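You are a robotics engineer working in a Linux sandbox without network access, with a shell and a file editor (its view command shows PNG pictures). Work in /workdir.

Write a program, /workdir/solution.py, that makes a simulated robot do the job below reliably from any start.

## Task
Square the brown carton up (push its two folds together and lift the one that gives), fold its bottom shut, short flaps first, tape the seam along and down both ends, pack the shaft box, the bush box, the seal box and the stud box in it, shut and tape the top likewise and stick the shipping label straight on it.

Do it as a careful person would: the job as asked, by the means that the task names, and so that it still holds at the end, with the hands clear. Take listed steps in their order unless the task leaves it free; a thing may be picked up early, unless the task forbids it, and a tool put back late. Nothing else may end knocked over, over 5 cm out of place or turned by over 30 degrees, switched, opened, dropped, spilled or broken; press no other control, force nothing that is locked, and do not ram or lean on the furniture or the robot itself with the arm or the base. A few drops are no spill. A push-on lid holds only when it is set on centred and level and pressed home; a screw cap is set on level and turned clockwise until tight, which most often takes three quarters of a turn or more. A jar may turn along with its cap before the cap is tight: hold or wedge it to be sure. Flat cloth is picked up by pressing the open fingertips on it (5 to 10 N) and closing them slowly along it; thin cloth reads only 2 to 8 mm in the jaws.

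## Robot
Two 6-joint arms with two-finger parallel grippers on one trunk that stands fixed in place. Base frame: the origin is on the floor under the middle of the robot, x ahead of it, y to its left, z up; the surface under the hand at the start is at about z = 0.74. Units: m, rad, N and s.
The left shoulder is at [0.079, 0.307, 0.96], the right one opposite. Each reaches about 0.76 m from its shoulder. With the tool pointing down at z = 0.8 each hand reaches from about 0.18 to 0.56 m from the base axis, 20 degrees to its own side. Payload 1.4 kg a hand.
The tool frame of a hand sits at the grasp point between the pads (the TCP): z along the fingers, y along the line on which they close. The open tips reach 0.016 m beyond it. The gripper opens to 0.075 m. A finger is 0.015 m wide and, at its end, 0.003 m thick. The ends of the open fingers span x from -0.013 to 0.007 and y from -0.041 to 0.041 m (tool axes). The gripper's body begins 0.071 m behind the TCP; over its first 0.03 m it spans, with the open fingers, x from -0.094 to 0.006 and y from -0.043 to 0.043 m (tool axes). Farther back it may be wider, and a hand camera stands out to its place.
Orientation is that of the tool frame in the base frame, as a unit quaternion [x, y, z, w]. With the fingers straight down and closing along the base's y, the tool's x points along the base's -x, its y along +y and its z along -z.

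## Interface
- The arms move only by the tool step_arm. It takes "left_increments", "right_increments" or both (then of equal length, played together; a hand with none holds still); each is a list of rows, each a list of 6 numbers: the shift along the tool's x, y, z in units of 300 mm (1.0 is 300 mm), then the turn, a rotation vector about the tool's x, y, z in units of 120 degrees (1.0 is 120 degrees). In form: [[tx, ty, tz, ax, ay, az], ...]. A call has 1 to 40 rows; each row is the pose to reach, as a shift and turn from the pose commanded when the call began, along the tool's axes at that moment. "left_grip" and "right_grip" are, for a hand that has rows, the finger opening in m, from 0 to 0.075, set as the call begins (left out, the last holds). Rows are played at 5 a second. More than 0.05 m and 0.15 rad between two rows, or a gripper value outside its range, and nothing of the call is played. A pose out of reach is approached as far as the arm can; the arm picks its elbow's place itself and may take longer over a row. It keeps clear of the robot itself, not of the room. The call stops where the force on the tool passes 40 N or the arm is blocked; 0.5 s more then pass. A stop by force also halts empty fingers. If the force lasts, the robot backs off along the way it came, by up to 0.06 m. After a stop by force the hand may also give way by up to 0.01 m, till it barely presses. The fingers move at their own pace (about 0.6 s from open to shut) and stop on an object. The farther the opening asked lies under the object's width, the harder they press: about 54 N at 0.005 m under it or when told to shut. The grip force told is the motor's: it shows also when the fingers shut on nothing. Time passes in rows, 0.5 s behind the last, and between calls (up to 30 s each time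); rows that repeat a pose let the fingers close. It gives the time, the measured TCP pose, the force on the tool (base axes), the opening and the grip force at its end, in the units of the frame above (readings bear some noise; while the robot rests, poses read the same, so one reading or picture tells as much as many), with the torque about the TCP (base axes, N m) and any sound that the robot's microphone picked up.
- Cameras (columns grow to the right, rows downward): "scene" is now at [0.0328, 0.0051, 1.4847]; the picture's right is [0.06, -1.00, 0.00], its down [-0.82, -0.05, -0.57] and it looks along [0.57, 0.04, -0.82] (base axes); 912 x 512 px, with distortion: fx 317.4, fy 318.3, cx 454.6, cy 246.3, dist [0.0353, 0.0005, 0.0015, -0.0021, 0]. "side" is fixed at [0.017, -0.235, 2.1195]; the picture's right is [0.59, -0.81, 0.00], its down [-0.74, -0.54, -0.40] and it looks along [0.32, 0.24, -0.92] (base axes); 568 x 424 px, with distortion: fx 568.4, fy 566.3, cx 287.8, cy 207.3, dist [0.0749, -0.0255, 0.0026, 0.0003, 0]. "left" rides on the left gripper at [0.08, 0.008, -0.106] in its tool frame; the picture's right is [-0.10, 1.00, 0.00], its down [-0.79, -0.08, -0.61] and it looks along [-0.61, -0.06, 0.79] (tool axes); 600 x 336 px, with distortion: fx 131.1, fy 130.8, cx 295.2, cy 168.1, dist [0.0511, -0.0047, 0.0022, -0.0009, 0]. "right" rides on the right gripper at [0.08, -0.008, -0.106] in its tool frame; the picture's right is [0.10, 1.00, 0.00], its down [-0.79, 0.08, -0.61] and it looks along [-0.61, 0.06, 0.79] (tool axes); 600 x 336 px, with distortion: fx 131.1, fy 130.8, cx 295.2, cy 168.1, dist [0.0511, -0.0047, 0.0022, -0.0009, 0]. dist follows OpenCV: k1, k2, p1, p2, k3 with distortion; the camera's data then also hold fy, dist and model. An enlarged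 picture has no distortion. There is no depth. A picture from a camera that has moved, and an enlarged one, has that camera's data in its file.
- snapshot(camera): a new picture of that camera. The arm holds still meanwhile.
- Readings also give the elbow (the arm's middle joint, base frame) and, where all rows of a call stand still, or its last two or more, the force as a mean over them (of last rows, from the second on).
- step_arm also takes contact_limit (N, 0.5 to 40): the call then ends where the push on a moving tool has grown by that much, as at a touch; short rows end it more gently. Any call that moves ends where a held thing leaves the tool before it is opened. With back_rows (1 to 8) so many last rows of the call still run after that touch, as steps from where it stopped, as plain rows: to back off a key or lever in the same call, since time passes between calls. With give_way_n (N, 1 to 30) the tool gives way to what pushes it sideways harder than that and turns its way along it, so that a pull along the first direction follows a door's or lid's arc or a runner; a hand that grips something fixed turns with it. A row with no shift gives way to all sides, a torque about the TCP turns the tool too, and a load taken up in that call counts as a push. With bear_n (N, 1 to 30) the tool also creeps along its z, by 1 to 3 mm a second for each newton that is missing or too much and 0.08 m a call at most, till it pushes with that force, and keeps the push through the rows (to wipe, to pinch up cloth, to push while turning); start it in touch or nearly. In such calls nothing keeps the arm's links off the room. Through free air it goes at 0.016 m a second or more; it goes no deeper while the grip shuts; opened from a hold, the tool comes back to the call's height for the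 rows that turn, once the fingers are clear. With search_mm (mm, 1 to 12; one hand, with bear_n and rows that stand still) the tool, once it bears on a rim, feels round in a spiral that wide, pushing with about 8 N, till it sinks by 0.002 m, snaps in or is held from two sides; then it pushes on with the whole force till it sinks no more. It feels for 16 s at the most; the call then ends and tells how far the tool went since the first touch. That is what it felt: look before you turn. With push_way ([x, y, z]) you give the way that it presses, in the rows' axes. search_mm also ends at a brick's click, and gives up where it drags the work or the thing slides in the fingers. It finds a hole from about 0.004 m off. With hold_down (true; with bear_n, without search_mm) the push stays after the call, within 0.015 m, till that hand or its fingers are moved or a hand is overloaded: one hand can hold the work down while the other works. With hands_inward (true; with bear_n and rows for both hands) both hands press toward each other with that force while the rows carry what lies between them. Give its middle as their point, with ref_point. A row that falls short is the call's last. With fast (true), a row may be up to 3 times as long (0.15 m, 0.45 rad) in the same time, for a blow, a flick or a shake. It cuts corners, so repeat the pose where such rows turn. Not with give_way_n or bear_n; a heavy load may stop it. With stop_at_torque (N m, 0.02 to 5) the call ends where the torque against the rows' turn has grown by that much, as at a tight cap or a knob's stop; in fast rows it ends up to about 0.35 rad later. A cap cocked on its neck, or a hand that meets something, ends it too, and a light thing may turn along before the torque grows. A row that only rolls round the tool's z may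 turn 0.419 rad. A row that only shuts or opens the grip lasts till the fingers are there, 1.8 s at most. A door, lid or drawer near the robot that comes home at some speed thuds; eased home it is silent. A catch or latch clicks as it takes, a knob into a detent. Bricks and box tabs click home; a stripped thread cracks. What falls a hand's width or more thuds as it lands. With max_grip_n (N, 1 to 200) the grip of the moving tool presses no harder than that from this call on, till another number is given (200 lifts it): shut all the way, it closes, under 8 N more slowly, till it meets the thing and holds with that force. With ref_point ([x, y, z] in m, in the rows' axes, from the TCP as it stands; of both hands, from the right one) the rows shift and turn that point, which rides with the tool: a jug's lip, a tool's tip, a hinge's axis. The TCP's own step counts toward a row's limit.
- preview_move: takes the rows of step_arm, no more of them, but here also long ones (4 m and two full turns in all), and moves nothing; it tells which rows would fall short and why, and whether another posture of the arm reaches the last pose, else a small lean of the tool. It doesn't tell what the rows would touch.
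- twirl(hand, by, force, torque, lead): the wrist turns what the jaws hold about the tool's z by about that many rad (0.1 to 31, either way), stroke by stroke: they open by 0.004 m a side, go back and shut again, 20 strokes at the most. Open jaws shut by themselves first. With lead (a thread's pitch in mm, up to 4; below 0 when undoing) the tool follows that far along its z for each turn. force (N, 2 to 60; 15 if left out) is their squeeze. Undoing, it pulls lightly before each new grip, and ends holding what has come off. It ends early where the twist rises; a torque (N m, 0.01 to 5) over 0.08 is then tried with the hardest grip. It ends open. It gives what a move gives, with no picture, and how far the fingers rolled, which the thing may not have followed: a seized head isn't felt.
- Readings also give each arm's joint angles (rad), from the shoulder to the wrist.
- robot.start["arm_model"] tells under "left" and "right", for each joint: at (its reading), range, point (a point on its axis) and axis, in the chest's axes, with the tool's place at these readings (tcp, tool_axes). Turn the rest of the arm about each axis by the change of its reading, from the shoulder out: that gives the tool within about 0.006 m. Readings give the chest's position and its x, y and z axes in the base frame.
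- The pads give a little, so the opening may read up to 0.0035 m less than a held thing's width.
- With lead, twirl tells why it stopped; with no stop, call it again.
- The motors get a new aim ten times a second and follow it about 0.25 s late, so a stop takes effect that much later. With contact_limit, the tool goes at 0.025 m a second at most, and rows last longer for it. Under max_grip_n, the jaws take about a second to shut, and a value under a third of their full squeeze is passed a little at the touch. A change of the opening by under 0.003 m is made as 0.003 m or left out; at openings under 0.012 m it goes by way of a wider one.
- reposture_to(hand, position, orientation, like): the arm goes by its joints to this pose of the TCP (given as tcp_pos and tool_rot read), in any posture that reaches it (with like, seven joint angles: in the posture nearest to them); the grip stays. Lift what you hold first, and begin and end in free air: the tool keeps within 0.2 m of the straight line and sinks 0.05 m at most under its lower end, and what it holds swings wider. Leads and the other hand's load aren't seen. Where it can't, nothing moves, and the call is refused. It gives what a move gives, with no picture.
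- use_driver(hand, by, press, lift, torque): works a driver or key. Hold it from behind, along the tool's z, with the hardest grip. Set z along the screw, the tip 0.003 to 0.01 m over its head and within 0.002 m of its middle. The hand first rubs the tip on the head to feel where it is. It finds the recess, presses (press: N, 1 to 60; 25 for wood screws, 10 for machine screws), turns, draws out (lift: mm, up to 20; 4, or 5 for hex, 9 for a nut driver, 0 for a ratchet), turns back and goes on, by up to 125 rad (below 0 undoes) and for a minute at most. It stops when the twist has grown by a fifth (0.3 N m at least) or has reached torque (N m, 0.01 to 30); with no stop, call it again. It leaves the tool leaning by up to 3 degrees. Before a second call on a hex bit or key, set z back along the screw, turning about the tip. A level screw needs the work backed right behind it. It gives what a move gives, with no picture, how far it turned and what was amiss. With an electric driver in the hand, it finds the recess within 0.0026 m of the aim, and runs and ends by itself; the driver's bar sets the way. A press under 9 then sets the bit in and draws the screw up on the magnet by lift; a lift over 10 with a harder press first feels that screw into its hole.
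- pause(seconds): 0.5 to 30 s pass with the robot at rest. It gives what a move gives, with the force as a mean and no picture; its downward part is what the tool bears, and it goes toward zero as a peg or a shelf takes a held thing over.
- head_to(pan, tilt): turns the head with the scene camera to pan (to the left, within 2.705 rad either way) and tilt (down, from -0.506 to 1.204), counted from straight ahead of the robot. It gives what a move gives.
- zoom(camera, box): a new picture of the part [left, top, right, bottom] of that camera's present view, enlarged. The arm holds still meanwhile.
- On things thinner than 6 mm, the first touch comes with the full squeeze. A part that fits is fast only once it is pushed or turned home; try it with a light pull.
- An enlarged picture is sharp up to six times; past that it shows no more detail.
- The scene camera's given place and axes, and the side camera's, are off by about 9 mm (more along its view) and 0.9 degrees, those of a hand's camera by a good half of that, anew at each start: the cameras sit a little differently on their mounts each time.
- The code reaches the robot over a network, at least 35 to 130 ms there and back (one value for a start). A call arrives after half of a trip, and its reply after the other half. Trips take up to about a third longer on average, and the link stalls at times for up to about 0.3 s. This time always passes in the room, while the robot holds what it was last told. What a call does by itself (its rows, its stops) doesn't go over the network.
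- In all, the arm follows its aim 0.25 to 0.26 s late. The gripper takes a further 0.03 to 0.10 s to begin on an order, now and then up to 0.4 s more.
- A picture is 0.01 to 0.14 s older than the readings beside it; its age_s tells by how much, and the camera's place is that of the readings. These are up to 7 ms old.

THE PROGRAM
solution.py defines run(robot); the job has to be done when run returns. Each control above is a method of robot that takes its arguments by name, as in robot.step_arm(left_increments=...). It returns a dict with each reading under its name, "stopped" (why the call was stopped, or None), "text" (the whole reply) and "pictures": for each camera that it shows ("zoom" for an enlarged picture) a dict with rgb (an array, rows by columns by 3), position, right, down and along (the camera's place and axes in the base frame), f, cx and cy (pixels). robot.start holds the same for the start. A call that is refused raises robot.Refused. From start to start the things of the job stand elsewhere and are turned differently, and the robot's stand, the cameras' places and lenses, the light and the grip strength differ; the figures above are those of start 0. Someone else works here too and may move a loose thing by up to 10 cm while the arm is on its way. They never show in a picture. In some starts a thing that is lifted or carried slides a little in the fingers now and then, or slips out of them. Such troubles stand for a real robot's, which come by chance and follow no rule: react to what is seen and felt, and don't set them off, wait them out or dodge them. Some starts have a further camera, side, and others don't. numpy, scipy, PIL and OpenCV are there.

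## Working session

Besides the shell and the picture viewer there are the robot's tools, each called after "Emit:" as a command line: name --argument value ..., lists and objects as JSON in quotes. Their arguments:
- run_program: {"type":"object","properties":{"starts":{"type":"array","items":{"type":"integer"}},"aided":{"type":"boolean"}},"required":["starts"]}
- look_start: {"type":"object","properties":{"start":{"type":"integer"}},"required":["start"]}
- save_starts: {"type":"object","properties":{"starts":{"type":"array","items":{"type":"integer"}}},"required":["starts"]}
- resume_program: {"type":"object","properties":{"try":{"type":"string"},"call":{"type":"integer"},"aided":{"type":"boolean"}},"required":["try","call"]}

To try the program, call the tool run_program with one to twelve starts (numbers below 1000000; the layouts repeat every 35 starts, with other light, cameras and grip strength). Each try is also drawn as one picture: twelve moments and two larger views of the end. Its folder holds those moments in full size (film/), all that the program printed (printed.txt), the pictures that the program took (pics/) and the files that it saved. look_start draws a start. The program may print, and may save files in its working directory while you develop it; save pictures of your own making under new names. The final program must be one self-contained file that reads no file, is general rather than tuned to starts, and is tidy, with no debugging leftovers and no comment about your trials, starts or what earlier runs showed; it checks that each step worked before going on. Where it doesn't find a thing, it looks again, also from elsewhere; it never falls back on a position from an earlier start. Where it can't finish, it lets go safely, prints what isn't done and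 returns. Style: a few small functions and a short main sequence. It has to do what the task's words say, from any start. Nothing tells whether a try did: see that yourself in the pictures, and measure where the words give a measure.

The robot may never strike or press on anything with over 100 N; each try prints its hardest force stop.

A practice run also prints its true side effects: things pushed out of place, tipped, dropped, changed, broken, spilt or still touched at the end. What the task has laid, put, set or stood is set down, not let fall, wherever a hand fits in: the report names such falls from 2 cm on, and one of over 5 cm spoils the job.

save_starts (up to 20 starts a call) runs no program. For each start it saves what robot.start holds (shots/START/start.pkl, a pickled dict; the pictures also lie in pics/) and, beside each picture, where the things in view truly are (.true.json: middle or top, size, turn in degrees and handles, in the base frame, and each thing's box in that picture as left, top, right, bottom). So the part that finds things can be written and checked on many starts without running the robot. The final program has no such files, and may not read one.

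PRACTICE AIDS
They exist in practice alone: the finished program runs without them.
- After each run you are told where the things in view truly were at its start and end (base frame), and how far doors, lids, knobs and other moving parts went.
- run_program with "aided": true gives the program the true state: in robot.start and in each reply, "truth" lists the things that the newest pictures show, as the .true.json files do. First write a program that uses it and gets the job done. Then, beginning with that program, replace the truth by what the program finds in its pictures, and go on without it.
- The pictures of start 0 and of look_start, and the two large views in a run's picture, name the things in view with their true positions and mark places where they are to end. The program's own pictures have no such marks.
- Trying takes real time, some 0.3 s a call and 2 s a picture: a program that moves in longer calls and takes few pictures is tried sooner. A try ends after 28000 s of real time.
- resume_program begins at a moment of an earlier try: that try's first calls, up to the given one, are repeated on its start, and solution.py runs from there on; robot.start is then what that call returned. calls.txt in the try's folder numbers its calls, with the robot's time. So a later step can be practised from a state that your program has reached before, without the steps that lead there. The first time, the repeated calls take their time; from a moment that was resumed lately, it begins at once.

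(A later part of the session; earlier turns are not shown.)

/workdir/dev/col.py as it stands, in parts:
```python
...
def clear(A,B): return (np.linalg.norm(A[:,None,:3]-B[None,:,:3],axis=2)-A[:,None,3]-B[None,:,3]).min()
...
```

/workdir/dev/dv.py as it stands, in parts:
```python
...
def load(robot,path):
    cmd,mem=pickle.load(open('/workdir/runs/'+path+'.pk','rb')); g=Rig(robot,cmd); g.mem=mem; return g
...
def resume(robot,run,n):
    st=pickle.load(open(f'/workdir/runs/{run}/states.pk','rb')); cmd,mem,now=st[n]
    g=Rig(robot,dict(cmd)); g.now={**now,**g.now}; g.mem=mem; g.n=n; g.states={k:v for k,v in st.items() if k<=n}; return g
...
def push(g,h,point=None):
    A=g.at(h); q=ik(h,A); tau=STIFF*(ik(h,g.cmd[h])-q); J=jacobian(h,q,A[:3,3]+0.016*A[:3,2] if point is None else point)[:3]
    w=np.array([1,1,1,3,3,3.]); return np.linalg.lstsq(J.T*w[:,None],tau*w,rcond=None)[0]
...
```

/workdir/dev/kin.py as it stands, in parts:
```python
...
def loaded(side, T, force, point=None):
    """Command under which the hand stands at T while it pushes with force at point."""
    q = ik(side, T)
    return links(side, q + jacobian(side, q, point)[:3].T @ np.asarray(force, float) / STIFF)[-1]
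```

```bash
mkdir -p /workdir/src; cd /workdir
cat > src/a_kin.py <<'E'
"""Squares a flat carton, tapes its bottom, packs four boxes, tapes its top and labels it."""
import cv2
import numpy as np
from scipy import ndimage
from scipy.optimize import least_squares
from scipy.spatial.transform import Rotation

# ---------------------------------------------------------------- geometry

X, Y, Z = np.eye(3)
TABLE = 0.74
HANDS = ('left', 'right')
SIGN = {'left': 1, 'right': -1}


class Trouble(Exception):
    """A step did not work."""


def unit(v):
    return np.asarray(v, float) / np.linalg.norm(v)


def turn(axis, degrees):
    return Rotation.from_rotvec(np.radians(degrees) * unit(axis)).as_matrix()


def pose(p=(0, 0, 0), R=np.eye(3)):
    T = np.eye(4)
    T[:3, :3], T[:3, 3] = R, p
    return T


def flat(x, y, yaw, z=TABLE):
    return pose([x, y, z], turn(Z, yaw))


def yaw_of(T):
    return np.degrees(np.arctan2(T[1, 0], T[0, 0]))


def wrap(degrees, period=360):
    return (degrees + period / 2) % period - period / 2


def put(T, points):
    return np.asarray(points, float) @ T[:3, :3].T + T[:3, 3]


def moved(T, shift):
    return pose(T[:3, 3] + shift, T[:3, :3])


def backed(T, distance):
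    return moved(T, -distance * T[:3, 2])


def axes(z, x):
    z = unit(z)
    x = unit(x - np.dot(x, z) * z)
    return np.column_stack([x, np.cross(z, x), z])


def aim(azimuth, lean=0, roll=0):
    """Tool pointing down, then leant toward the azimuth, with the camera on the other side."""
    return turn(Z, azimuth) @ turn(Y, -lean) @ axes(-Z, -X) @ turn(Z, roll)


def tip(p, R):
    """Tool pose with the fingertips at p."""
    return pose(np.asarray(p, float) - 0.016 * R[:, 2], R)


def tip_of(T):
    return put(T, 0.016 * Z)


def gap(A, B):
    return np.linalg.norm(A[:3, 3] - B[:3, 3]), Rotation.from_matrix(A[:3, :3].T @ B[:3, :3]).magnitude()


def between(A, B, s):
    step = Rotation.from_matrix(A[:3, :3].T @ B[:3, :3]).as_rotvec()
    return pose(A[:3, 3] + s * (B[:3, 3] - A[:3, 3]), A[:3, :3] @ Rotation.from_rotvec(s * step).as_matrix())


# ---------------------------------------------------------------- the arms

LOW = np.array([-1.9, -1.536, 0.44, -1.536, -1.536, -2.059])
HIGH = np.array([1.9, 2.059, 3.054, 1.536, 1.536, 2.059])
STIFFNESS = np.array([80., 80, 80, 10, 10, 10])
UPPER, FORE, CRANK, WRIST, PALM = 0.264, 0.2522, 0.2402, 0.0739, np.array([0.044, 0, 0.1664])


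def shoulder(hand):
    return np.array([0.06, 0.3 * SIGN[hand], 0.96])


def joints(hand, T):
    """Joint angles for a tool pose; out of reach, those of the stretched arm."""
    p = put(T, -PALM) - shoulder(hand)
    yaw = np.arctan2(p[1], p[0])
    x, _, z = (turn(Z, -np.degrees(yaw)) @ T[:3, :3]).T
    pitch = (np.arctan2(z[0], z[2]) + 0.5) % (2 * np.pi) - 0.5
    r, h = np.hypot(p[0], p[1]) - 0.02 - WRIST * np.sin(pitch), p[2] - WRIST * np.cos(pitch)
    c = np.clip((r * r + h * h - UPPER ** 2 - FORE ** 2) / (2 * UPPER * FORE), -1, 1)
    lift = np.arctan2(r, h) - np.arctan2(FORE * np.sqrt(1 - c * c), UPPER + FORE * c)
    elbow = np.arccos(c) + CRANK
    x0 = np.array([np.cos(pitch), 0, -np.sin(pitch)])
    roll = np.arctan2(np.cross(x0, x) @ z, x0 @ x)
    return np.array([yaw, lift, elbow, pitch - lift - elbow, np.arcsin(np.clip(z[1], -1, 1)), roll])


def margin(hand, poses):
    """Least distance of the joints from their limits over these poses."""
    q = np.array([joints(hand, T) for T in np.reshape(poses, (-1, 4, 4))])
    return min((q - LOW).min(), (HIGH - q).min())


def chain(hand, q):
    """Shoulder, elbow and both wrist points, and the tool pose, for rows of joint angles."""
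    yaw, lift, elbow, pitch, swing, roll = np.atleast_2d(q).T
    out = np.column_stack([np.cos(yaw), np.sin(yaw), 0 * yaw])
    points = [shoulder(hand) + 0.02 * out]
    for length, a in ((UPPER, lift), (FORE, lift + elbow - CRANK), (WRIST, lift + elbow + pitch)):
        points.append(points[-1] + length * (np.sin(a)[:, None] * out + np.cos(a)[:, None] * Z))
    R = (Rotation.from_euler('ZYX', np.column_stack([yaw, lift + elbow + pitch, -swing]))
         * Rotation.from_rotvec(roll[:, None] * Z)).as_matrix()
    T = np.tile(np.eye(4), (len(yaw), 1, 1))
    T[:, :3, :3], T[:, :3, 3] = R, points[-1] + R @ PALM
    return np.stack(points, 1), T


def tool(hand, q):
    return chain(hand, q)[1][0]


def jacobian(hand, q, point):
    T = chain(hand, np.vstack([q, q + 1e-5 * np.eye(6)]))[1]
    places = (T @ np.linalg.inv(T[0]) @ np.r_[point, 1])[:, :3]
    return (places[1:] - places[0]).T / 1e-5


def lead_for(hand, T, force, point=None):
    """How far the commands of the soft joints must lead for the hand to push with this force."""
    return jacobian(hand, joints(hand, T), tip_of(T) if point is None else point).T @ force / STIFFNESS


def force_of(hand, T, lead, point=None):
    weight = np.array([1, 1, 1, 3, 3, 3.])
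    J = jacobian(hand, joints(hand, T), tip_of(T) if point is None else point)
    return np.linalg.lstsq(J.T * weight[:, None], STIFFNESS * lead * weight, rcond=None)[0]


def pushing(hand, T, force, point=None):
    """The command under which the hand stands at T and pushes with this force."""
    return tool(hand, joints(hand, T) + lead_for(hand, T, force, point))


# ---------------------------------------------------------------- keeping clear

def rod(a, b, radius, count):
    """Balls (x, y, z, radius) in a row."""
    return np.c_[np.linspace(a, b, count), np.full(count, radius)]


def hand_balls(opening):
    balls = [rod([x, -0.027, -0.084], [x, 0.027, -0.084], 0.017, 3) for x in (-0.01, -0.044, -0.078)]
    balls += [rod([-0.044, 0, -0.12], [-0.044, 0, -0.15], 0.032, 2), rod([0.02, 0, -0.113], [0.06, 0, -0.118], 0.009, 3),
              rod([0.09, 0, -0.122], [0.09, 0, -0.122], 0.019, 1)]
    for side in (1, -1):
        near, far = side * (opening / 2 + 0.002), side * (opening / 2 + 0.011)
        balls += [rod([0, near, 0.011], [-0.002, far, -0.06], 0.005, 6),
                  rod([-0.004, near, 0.011], [-0.079, far, -0.063], 0.005, 7)]
    return np.vstack(balls)


def arm_balls(hand, q, riding):
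    """Balls of the arm and of all that rides with its tool, for rows of joint angles."""
    points, T = chain(hand, q)
    parts = []
    for link, radius, shares in ((0, 0.045, (0.4, 0.6, 0.8, 1)), (1, 0.04, (0.15, 0.3, 0.45, 0.6, 0.75, 0.9)), (2, 0.038, (0, 0.5, 1))):
        for s in shares:
            parts.append(np.c_[points[:, link] + s * (points[:, link + 1] - points[:, link]), np.full(len(T), radius)])
    carried = np.einsum('nij,bj->nbi', T[:, :3, :3], riding[:, :3]) + T[:, None, :3, 3]
    radii = np.broadcast_to(riding[:, 3:], carried.shape[:2] + (1,))
    return np.concatenate([np.stack(parts, 1), np.concatenate([carried, radii], 2)], 1)


def block(T, low, high):
    """An obstacle that spans from low to high in the frame T."""
    return T @ pose(np.add(low, high) / 2), np.subtract(high, low) / 2


def clearance(balls, blocks, others=None):
    """Least free distance of each row of balls."""
    least = np.full(len(balls), 1.0)
    for T, half in blocks:
        d = np.abs((balls[..., :3] - T[:3, 3]) @ T[:3, :3]) - half
        d = np.linalg.norm(np.maximum(d, 0), axis=-1) + np.minimum(d.max(-1), 0) - balls[..., 3]
        least = np.minimum(least, d.min(1))
    if others is not None:
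        a, b = balls[..., :3], others[:, :3]
        d = np.sqrt(np.abs((a * a).sum(-1)[..., None] + (b * b).sum(-1) - 2 * a @ b.T))
        least = np.minimum(least, (d - balls[..., 3:] - others[:, 3]).min((1, 2)))
    return least


BODY = [block(pose(), [-0.07, -0.41, 0.8], [0.16, 0.41, 0.89]), block(pose(), [-0.07, -0.04, 0.8], [0.01, 0.04, 1.5])]
LEVER = np.array([0.45, 0.45, 0.35, 0.25, 0.2, 0.12])


def route(start, goal, clear, room=0.03):
    """Joint angles to pass from start to goal; clear tells the free distance for rows of them."""
    ends = np.array([start, goal])
    at_ends = clear(ends) - 0.002

    def length(a, b):
        return np.linalg.norm((a - b) * LEVER, axis=-1)

    def free(a, b):
        q = np.linspace(a, b, int(length(a, b) / 0.012) + 2)
        return (clear(q) >= np.minimum(room, (at_ends + 0.1 * length(q[:, None], ends)).min(1))).all()

    if free(start, goal):
        return [goal]
    chance = np.random.default_rng(0)
    trees = [[[start]], [[goal]]]
    for n in range(1500):
        mine, other = trees[n % 2], trees[1 - n % 2]
        spread = chance.choice([0.03, 0.07, 0.15])
        q = np.clip(chance.choice(ends + np.outer([1, -1], goal - start) * chance.random() ** 2 / 2)
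                    + chance.normal(0, spread, 6) / LEVER / 1.5, LOW + 0.08, HIGH - 0.08)
        branch = min(mine, key=lambda b: length(b[-1], q))
        if not free(branch[-1], q):
            continue
        mine.append(branch + [q])
        facing = min(other, key=lambda b: length(b[-1], q))
        if free(q, facing[-1]):
            return shortened((mine[-1] + facing[::-1])[::1 - 2 * (n % 2)], free)[1:]
    raise Trouble('the arm found no free way')


def shortened(path, free):
    for _ in range(3):
        path = [path[0]] + [q for a, b in zip(path, path[1:]) for q in np.linspace(a, b, 4)[1:]]
        kept, i = [path[0]], 0
        while i < len(path) - 1:
            i = next((k for k in range(len(path) - 1, i + 1, -1) if free(path[i], path[k])), i + 1)
            kept.append(path[i])
        path = kept[::-1]
    return path[::-1]
E
cat > /tmp/t.py <<'E'
exec(open('/workdir/src/a_kin.py').read())
import sys; sys.path.insert(0,'/workdir/dev'); import kin, time
T=pose([0.4,0.1,0.9],aim(20,30,40)); q=joints('left',T); print(q-kin.ik('left',T), abs(tool('left',q)-T).max(), abs(pushing('left',T,[1,2,3.],T[:3,3])-kin.loaded('left',T,[1,2,3.])).max())
bl=BODY+[block(pose(),[0.2,-1,0.6],[1,1,0.74]),block(flat(0.42,0.05,0),[-0.09,-0.125,0],[0.09,0.125,0.275])]
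hb=hand_balls(0.075)
for A,B in ((pose([0.4,0.25,0.85],aim(0)),pose([0.42,0.05,1.06],aim(0,40))),(pose([0.4,0.3,0.78],aim(0)),pose([0.6,0.1,0.85],aim(-20,40)))):
    cl=lambda q: clearance(arm_balls('left',q,hb),bl); t=time.time(); a,b=joints('left',A),joints('left',B); print(cl(np.array([a,b])),margin('left',[A,B]))
    p=route(a,b,cl); print(len(p),time.time()-t,[tool('left',q)[:3,3].round(2) for q in p])
E
python3 /tmp/t.py
```

```text
[0. 0. 0. 0. 0. 0.] 2.220446049250313e-16 1.720640296909437e-11
[0.0215     0.03157351] 0.5052756806943939
2 0.30245494842529297 [array([0.6 , 0.36, 1.15]), array([0.42, 0.05, 1.06])]
[ 0.024      -0.04359851] 0.8383763897171383
1 0.002185344696044922 [array([0.6 , 0.1 , 0.85])]
```

```bash
cd /workdir; cat > /tmp/t.py <<'E'
exec(open('/workdir/src/a_kin.py').read())
ROLLER=np.array([0.141,-0.050,0]); GRIP=pose([-0.05,-0.0168,-0.004],axes(-Z,X))
GB=np.vstack([rod([-0.14,-0.0168,0],[-0.03,-0.0168,0],0.02,6),rod([0.141,-0.05,-0.016],[0.141,-0.05,0.016],0.0125,3),rod([0.08,-0.03,-0.018],[0.125,-0.04,-0.018],0.012,3)]+[rod([0.04+0.033*np.cos(a),0.0075+0.033*np.sin(a),-0.006],[0.04+0.033*np.cos(a),0.0075+0.033*np.sin(a),0.006],0.024,2) for a in np.arange(0,6.2,0.785)])
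GB[:,:3]=put(np.linalg.inv(GRIP),GB[:,:3]); RB=np.vstack([hand_balls(0.022),GB]); LB=hand_balls(0.03)
def G(C,u,z,b):
    b=np.radians(b); x=np.sin(b)*Y-np.cos(b)*Z; y=-np.cos(b)*Y-np.sin(b)*Z; R=np.column_stack([x,y,np.cross(x,y)])
    return C@pose(np.array([0,u,z])-R@ROLLER,R)@GRIP
for top in (0.930,0.848):
 print('top',top)
 for xc in (0.40,0.45,0.50):
  for yaw in (20,30,40,50,60):
    s=f'x{xc} yaw{yaw}:'
    for yc in (-0.1,-0.05,0,0.05,0.1,0.15):
        C=flat(xc,yc,yaw,top)
        P=[G(C,*a) for a in ((-0.16,-0.06,-3),(-0.137,0.012,-3),(0,0.012,-25),(0.12,0.012,-48),(0.137,-0.06,-48),(0.137,-0.06,-22),(0.15,0.03,-30))]
        m=margin('right',P); B=arm_balls('right',np.array([joints('right',T) for T in P]),RB); c=clearance(B,BODY).min()
        if m<0.03 or c<0.005: s+=f' | {"m" if m<0.03 else "b"}{min(m,1) if m<0.03 else c:5.2f}          '; continue
        best=(-1,)
        for u in (0.0,0.04,0.08):
         for az in range(-130,-50,10):
          for lean in (45,55,65,75):
           for roll in (0,90,-90,180):
            T=tip(put(C,[0.068,u,0]),aim(az,lean,roll))
            if margin('left',T)<0.08: continue
            L=arm_balls('left',joints('left',T),LB)
            if clearance(L,[block(C,[-0.09,-0.125,-0.1],[0.09,0.125,-0.008])])[0]<0: continue
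            d=clearance(B[2:],[],L[0]).min()
            if d>best[0]: best=(d,u,az,lean,roll)
        s+=f' | {best[0]*1000:3.0f} {best[1]*100:.0f},{best[2]},{best[3]},{best[4]}'.ljust(19) if best[0]>-1 else ' | none           '
    print(s)
E
time python3 /tmp/t.py
```

```text
top 0.93
x0.4 yaw20: | -20 8,-90,75,0   | -32 4,-100,55,0  | -32 8,-80,55,0   | -38 8,-80,65,0   | m-0.20           | m-0.20          
x0.4 yaw30: |   6 8,-100,75,0  | -12 8,-100,75,0  | -25 8,-100,55,0  | -28 8,-70,55,0   | -40 8,-70,65,0   | m-0.20          
x0.4 yaw40: |  40 4,-100,75,0  |  26 8,-100,75,0  |   1 8,-90,45,180 | -15 8,-90,65,0   | -28 4,-70,65,0   | -40 8,-60,45,180
x0.4 yaw50: |  49 4,-110,45,180 |  47 4,-100,45,180 |  30 8,-90,75,0   |   7 8,-80,45,180 | -11 8,-80,55,0   | -38 8,-60,55,0  
x0.4 yaw60: |  49 4,-100,45,180 |  49 4,-100,45,180 |  49 4,-100,45,180 |  31 4,-70,65,0   |   0 8,-60,75,0   | -15 8,-60,45,0  
x0.45 yaw20: | -20 8,-100,75,0  | -32 8,-100,75,0  | -33 8,-90,55,0   | -40 8,-80,65,0   | m-0.20           | m-0.20          
x0.45 yaw30: |   1 8,-100,75,0  | -18 8,-100,75,0  | -27 8,-90,45,0   | -28 8,-70,55,0   | -33 8,-80,65,0   | m-0.20          
x0.45 yaw40: |  33 8,-110,45,180 |  16 8,-100,75,0  |  -7 8,-90,45,180 | -22 8,-90,45,0   | -26 8,-70,55,0   | -29 8,-70,65,0  
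x0.45 yaw50: |  49 4,-110,45,180 |  44 4,-100,75,0  |  30 8,-90,45,180 |   6 8,-80,45,180 | -14 8,-80,45,180 | -25 8,-70,55,0  
x0.45 yaw60: |  49 4,-100,45,180 |  49 4,-100,45,180 |  49 4,-100,45,180 |  35 4,-80,75,0   |  15 8,-70,45,180 |  -7 8,-70,45,180
x0.5 yaw20: | -29 8,-90,45,180 | -27 8,-90,75,0   | -38 4,-70,75,0   | m-0.20           | m-0.20           | m-0.20          
x0.5 yaw30: |  -3 8,-90,45,180 | -17 8,-90,75,0   | -27 8,-80,75,0   | -28 8,-80,55,0   | -37 8,-60,75,0   | m-0.20          
x0.5 yaw40: |  30 8,-100,75,0  |  12 8,-90,75,0   | -10 8,-90,75,0   | -21 8,-70,75,0   | -30 8,-70,55,0   | -34 8,-70,65,0  
x0.5 yaw50: |  47 4,-100,45,180 |  40 4,-90,75,0   |  28 8,-90,75,0   |   2 8,-80,75,0   | -17 8,-60,75,0   | -27 8,-70,55,0  
x0.5 yaw60: |  49 4,-100,45,180 |  49 4,-100,45,180 |  49 4,-100,45,180 |  35 4,-80,75,0   |  19 8,-80,75,0   |  -5 8,-70,45,180
top 0.848
x0.4 yaw20: | -12 8,-110,65,0  | -14 8,-100,45,180 | -24 8,-100,45,180 | -33 8,-80,45,180 | m-0.20           | m-0.20          
x0.4 yaw30: |  24 8,-100,45,180 |  17 8,-100,75,0  |  -5 8,-90,75,0   | -17 0,-70,45,0   | -32 8,-70,75,0   | m-0.20          
x0.4 yaw40: |  44 4,-100,45,180 |  30 8,-100,45,180 |  19 8,-80,45,180 |  -1 8,-80,75,0   | -29 8,-70,75,0   | -30 8,-60,75,0  
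x0.4 yaw50: | b-0.00           | b-0.00           | b-0.00           | b-0.00           | b-0.00           | b-0.00          
x0.4 yaw60: | m-0.07           | b-0.00           | b-0.00           | b-0.00           | b-0.00           | b-0.00          
x0.45 yaw20: | -20 8,-110,75,0  | -27 4,-100,65,0  | -25 8,-90,65,0   | -27 8,-90,45,180 | m-0.20           | m-0.20          
x0.45 yaw30: |   6 8,-100,75,0  |  -3 8,-100,75,0  | -10 8,-90,45,180 | -18 8,-80,45,180 | -26 8,-70,45,180 | m-0.20          
x0.45 yaw40: |  38 4,-100,75,0  |  29 8,-100,65,0  |  22 8,-90,45,180 |  -1 8,-80,75,0   | -17 8,-80,75,0   | -24 4,-60,45,0  
x0.45 yaw50: |  49 4,-110,45,180 |  47 4,-100,45,180 |  36 4,-80,75,0   |  23 8,-80,75,0   |   6 8,-70,75,0   | -17 8,-60,45,180
x0.45 yaw60: | m-0.06           |  49 4,-100,45,180 |  49 4,-100,45,180 |  36 4,-70,75,0   |  24 8,-70,65,0   |   5 8,-60,75,0  
x0.5 yaw20: | -25 8,-100,45,180 | -28 8,-90,55,0   | -31 8,-90,65,0   | -37 4,-90,55,0   | m-0.20           | m-0.20          
x0.5 yaw30: |  -6 8,-100,75,0  | -22 8,-90,55,0   | -24 8,-90,65,0   | -24 8,-80,65,0   | -27 8,-80,45,180 | m-0.20          
x0.5 yaw40: |  30 8,-100,45,180 |  17 8,-90,75,0   |   4 8,-90,45,180 |  -4 8,-90,65,0   | -15 8,-80,45,180 | -22 8,-70,45,180
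x0.5 yaw50: |  47 4,-100,45,180 |  44 4,-90,45,180 |  30 8,-90,45,180 |  27 8,-80,45,180 |   9 8,-80,45,180 |  -8 8,-70,75,0  
x0.5 yaw60: | m-0.02           |  49 4,-100,45,180 |  49 4,-100,45,180 |  41 4,-80,45,180 |  29 8,-70,45,180 |  15 8,-70,75,0  
real	0m16.297s
user	0m16.079s
sys	0m0.072s
```

```bash
cd /workdir; cat > /tmp/t.py <<'E'
exec(open('/workdir/src/a_kin.py').read())
def B(h,c,p,s=78,toe=0):
    k=SIGN[h]; R=turn(Y,p)@axes([0,-k*np.sin(np.radians(s)),-np.cos(np.radians(s))],Z)
    return tip(np.array(c)+k*0.122*Y,R)
for x in (0.36,0.40,0.44,0.48,0.52):
  for y in (0.03,0.1,0.17):
    s=f'x{x} y{y}:'
    for z in (0.81,0.86,0.93):
        ok=[p for p in range(-120,60,5) if min(margin(h,B(h,[x,y,z],p)) for h in HANDS)>0.03]
        s+=f'  z{z} {ok[0]}..{ok[-1]} ({len(ok)*5-5-ok[-1]+ok[0]})' if ok else '  none'
    print(s)
for p in (-90,-80,-70,-60,0,10,20,30):
    b=arm_balls('left',joints('left',B('left',[0.44,0.1,0.85],p)),hand_balls(0.05))[0]; print(p,round((b[:,2]-b[:,3]).min()-0.85,3),end='; ')
E
python3 /tmp/t.py
```

```text
x0.36 y0.03:  z0.81 -60..55 (0)  z0.86 -70..55 (0)  z0.93 -85..40 (0)
x0.36 y0.1:  none  z0.86 -60..-50 (0)  z0.93 -50..-50 (0)
x0.36 y0.17:  none  none  none
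x0.4 y0.03:  z0.81 -70..50 (0)  z0.86 -75..45 (0)  z0.93 -90..30 (0)
x0.4 y0.1:  z0.81 -60..-45 (0)  z0.86 -70..-45 (0)  z0.93 -55..-45 (0)
x0.4 y0.17:  none  none  none
x0.44 y0.03:  z0.81 -80..40 (0)  z0.86 -85..35 (0)  z0.93 -90..25 (0)
x0.44 y0.1:  z0.81 -70..-45 (0)  z0.86 -70..-45 (0)  z0.93 -55..-45 (0)
x0.44 y0.17:  none  none  none
x0.48 y0.03:  z0.81 -90..30 (0)  z0.86 -90..25 (0)  z0.93 -95..15 (0)
x0.48 y0.1:  z0.81 -75..-40 (0)  z0.86 -70..-40 (0)  z0.93 -55..-50 (0)
x0.48 y0.17:  none  none  none
x0.52 y0.03:  z0.81 -95..15 (0)  z0.86 -95..15 (0)  z0.93 -100..5 (0)
x0.52 y0.1:  z0.81 -70..-40 (0)  z0.86 -70..-40 (0)  none
x0.52 y0.17:  none  none  none
-90 -0.044; -80 -0.053; -70 -0.061; -60 -0.068; 0 -0.073; 10 -0.076; 20 -0.078; 30 -0.079; 
```

```bash
cd /workdir
cat > src/b_rig.py <<'E'


# ---------------------------------------------------------------- moving

class Rig:
    """The robot, with what it was last told and what is known of the room."""

    def __init__(self, robot):
        self.robot, self.now = robot, dict(robot.start)
        self.told = {hand: self.at(hand) for hand in HANDS}
        self.lead = {hand: np.zeros(6) for hand in HANDS}
        self.load = {hand: np.zeros((0, 4)) for hand in HANDS}
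        self.blocks, self.places, self.heard = {}, {}, ''

    def call(self, name, **arguments):
        reply = getattr(self.robot, name)(**arguments)
        self.now.update(reply)
        self.heard += str(reply.get('heard') or '')
        return reply

    def at(self, hand):
        return pose(self.now[hand + '_tcp_pos'], Rotation.from_quat(self.now[hand + '_tool_rot']).as_matrix())

    def opening(self, hand):
        return self.now[hand + '_opening']

    def force(self, hand, point=None):
        """The hand's push, reckoned from how far it lags behind its command."""
        return force_of(hand, self.at(hand), joints(hand, self.told[hand]) - joints(hand, self.at(hand)), point)

    def play(self, rows, grip=None, **options):
        """Runs the hands through their rows of poses; False if they were stopped."""
        count = max(map(len, rows.values()))
        for first in range(0, count, 40):
            arguments = dict(options)
            for hand, poses in rows.items():
                poses = (poses + poses[-1:] * count)[first:min(count, first + 40)]
                steps = np.linalg.inv(self.told[hand]) @ np.array(poses)
                turns = Rotation.from_matrix(steps[:, :3, :3]).as_rotvec() / np.radians(120)
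                arguments[hand + '_increments'] = np.c_[steps[:, :3, 3] / 0.3, turns].tolist()
                if first == 0 and hand in (grip or {}):
                    arguments[hand + '_grip'] = float(grip[hand])
                self.told[hand] = poses[-1]
            reply = self.call('step_arm', **arguments)
            if reply['stopped'] or any('out of reach' in key for key in reply):
                self.told.update({hand: self.at(hand) for hand in rows})
                return False
        return True

    def move(self, goals, step=0.025, grip=None, wait=0, **options):
        """Straight moves through the poses that goals gives for each hand, the hands in step."""
        goals = {hand: [self.told[hand]] + list(np.reshape(poses, (-1, 4, 4))) for hand, poses in goals.items()}
        rows = {hand: [] for hand in goals}
        for legs in zip(*(zip(poses, poses[1:]) for poses in goals.values())):
            count = int(max(max(d / step, a / min(0.12, 6 * step)) for d, a in (gap(*leg) for leg in legs))) + 1
            for hand, leg in zip(goals, legs):
                rows[hand] += [between(*leg, (i + 1) / count) for i in range(count)]
        return self.play({hand: poses + poses[-1:] * wait for hand, poses in rows.items()}, grip, **options)

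    def shift(self, step=0.02, **shifts):
        """Moves hands from where they truly are, which ends any push."""
        for hand in shifts:
            self.lead[hand] = np.zeros(6)
        self.move({hand: [self.at(hand), moved(self.at(hand), shift)] for hand, shift in shifts.items()}, step)

    def grip(self, hand, opening, force=200):
        self.play({hand: [self.told[hand]] * (3 if force == 200 else 7)}, {hand: opening}, max_grip_n=force)
        return self.opening(hand)

    def track(self, goals, cap=8, tries=1, step=0.02):
        """Goes through the poses with the commands leading by the arms' lag, up to cap newtons; gives the last miss."""
        for poses in zip(*(np.reshape(poses, (-1, 4, 4)) for poses in goals.values())):
            aims = dict(zip(goals, poses))
            for _ in range(tries):
                self.move({hand: tool(hand, joints(hand, T) + self.lead[hand]) for hand, T in aims.items()}, step)
                for hand, T in aims.items():
                    lead = self.lead[hand] + joints(hand, T) - joints(hand, self.at(hand))
                    self.lead[hand] = lead * min(1, cap / (np.linalg.norm(force_of(hand, T, lead)) + 1e-9))
                miss = max(gap(self.at(hand), T)[0] for hand, T in aims.items())
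                if miss < 0.003:
                    break
        return miss

    def riding(self, hand, opening=None):
        return np.vstack([hand_balls(self.opening(hand) if opening is None else opening), self.load[hand]])

    def obstacles(self, ignore=()):
        return BODY + [b for name, blocks in self.blocks.items() if name not in ignore for b in blocks]

    def rate(self, hand, poses, ignore=(), opening=0.0, load=None):
        """Least room to spare over these poses, in m; a tenth of a radian in a joint counts as 0.01."""
        q = np.array([joints(hand, T) for T in np.reshape(poses, (-1, 4, 4))])
        spare = 0.1 * min((q - LOW).min(), (HIGH - q).min())
        if spare < 0:
            return spare - 1
        riding = self.riding(hand, opening) if load is None else np.vstack([hand_balls(opening), load])
        return min(spare, clearance(arm_balls(hand, q, riding), self.obstacles(ignore)).min())

    def travel(self, hand, goal, opening=None, step=0.04):
        """Goes round everything to the goal."""
        other = HANDS[hand == 'left']
        others = arm_balls(other, joints(other, self.at(other)), self.riding(other))[0]
        riding, blocks = np.vstack([self.riding(hand), self.riding(hand, opening)]), self.obstacles()
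        if margin(hand, goal) < 0:
            raise Trouble('a place is out of reach')
        q, rows = joints(hand, self.told[hand]), []
        for via in route(q, joints(hand, goal), lambda q: clearance(arm_balls(hand, q, riding), blocks, others)):
            probe = chain(hand, np.linspace(q, via, 21))[1]
            count = int(20 * max(max(d / step, a / 0.12) for d, a in map(gap, probe, probe[1:]))) + 1
            rows += list(chain(hand, np.linspace(q, via, count + 1)[1:])[1]) + [probe[-1]]
            q = via
        self.lead[hand] = np.zeros(6)
        if not self.play({hand: rows}, None if opening is None else {hand: opening}):
            raise Trouble('an arm was stopped on its way')

    def retire(self, *hands):
        """Takes the hands out of the camera's way."""
        for hand in hands or HANDS:
            self.travel(hand, pose([0.2, 0.62 * SIGN[hand], 1.0], aim(55 * SIGN[hand])))


def best(options, score, least=0.002, what='room'):
    """The option with the highest score."""
    top, choice = max(((score(option), option) for option in options), key=lambda pair: pair[0], default=(-1, None))
    if top < least:
        raise Trouble(f'there is no {what}')
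    return choice
E
python3 - <<'E'
import pickle
L=pickle.load(open('/workdir/dev/layouts.pk','rb'))
print(L[8]['red tape gun'],L[8]['brown carton'])
E
ls runs/061_start31 runs/061_start31/pics; cat runs/061_start31/pics/*scene.true.json 2>/dev/null | tr -d ' \n' | grep -o '{"name":"spares[^}]*}'
```

```text
runs/061_start31:
a.png
b.png
calls.txt
film
film.png
log.pk
o.txt
p_0_0.88.pk
p_0_0.95.pk
p_0_1.03.pk
p_20_0.88.pk
p_20_0.95.pk
p_20_1.03.pk
p_40_0.88.pk
p_40_0.95.pk
p_40_1.03.pk
pics
printed.txt
solution.py
states.pk

runs/061_start31/pics:
000_left.json
000_left.png
000_right.json
000_right.png
000_scene.json
000_scene.png
000_side.json
000_side.png
060_scene.json
060_scene.png
062_left.json
062_left.pngTraceback (most recent call last):
  File "<stdin>", line 3, in <module>
KeyError: 'brown carton'
```

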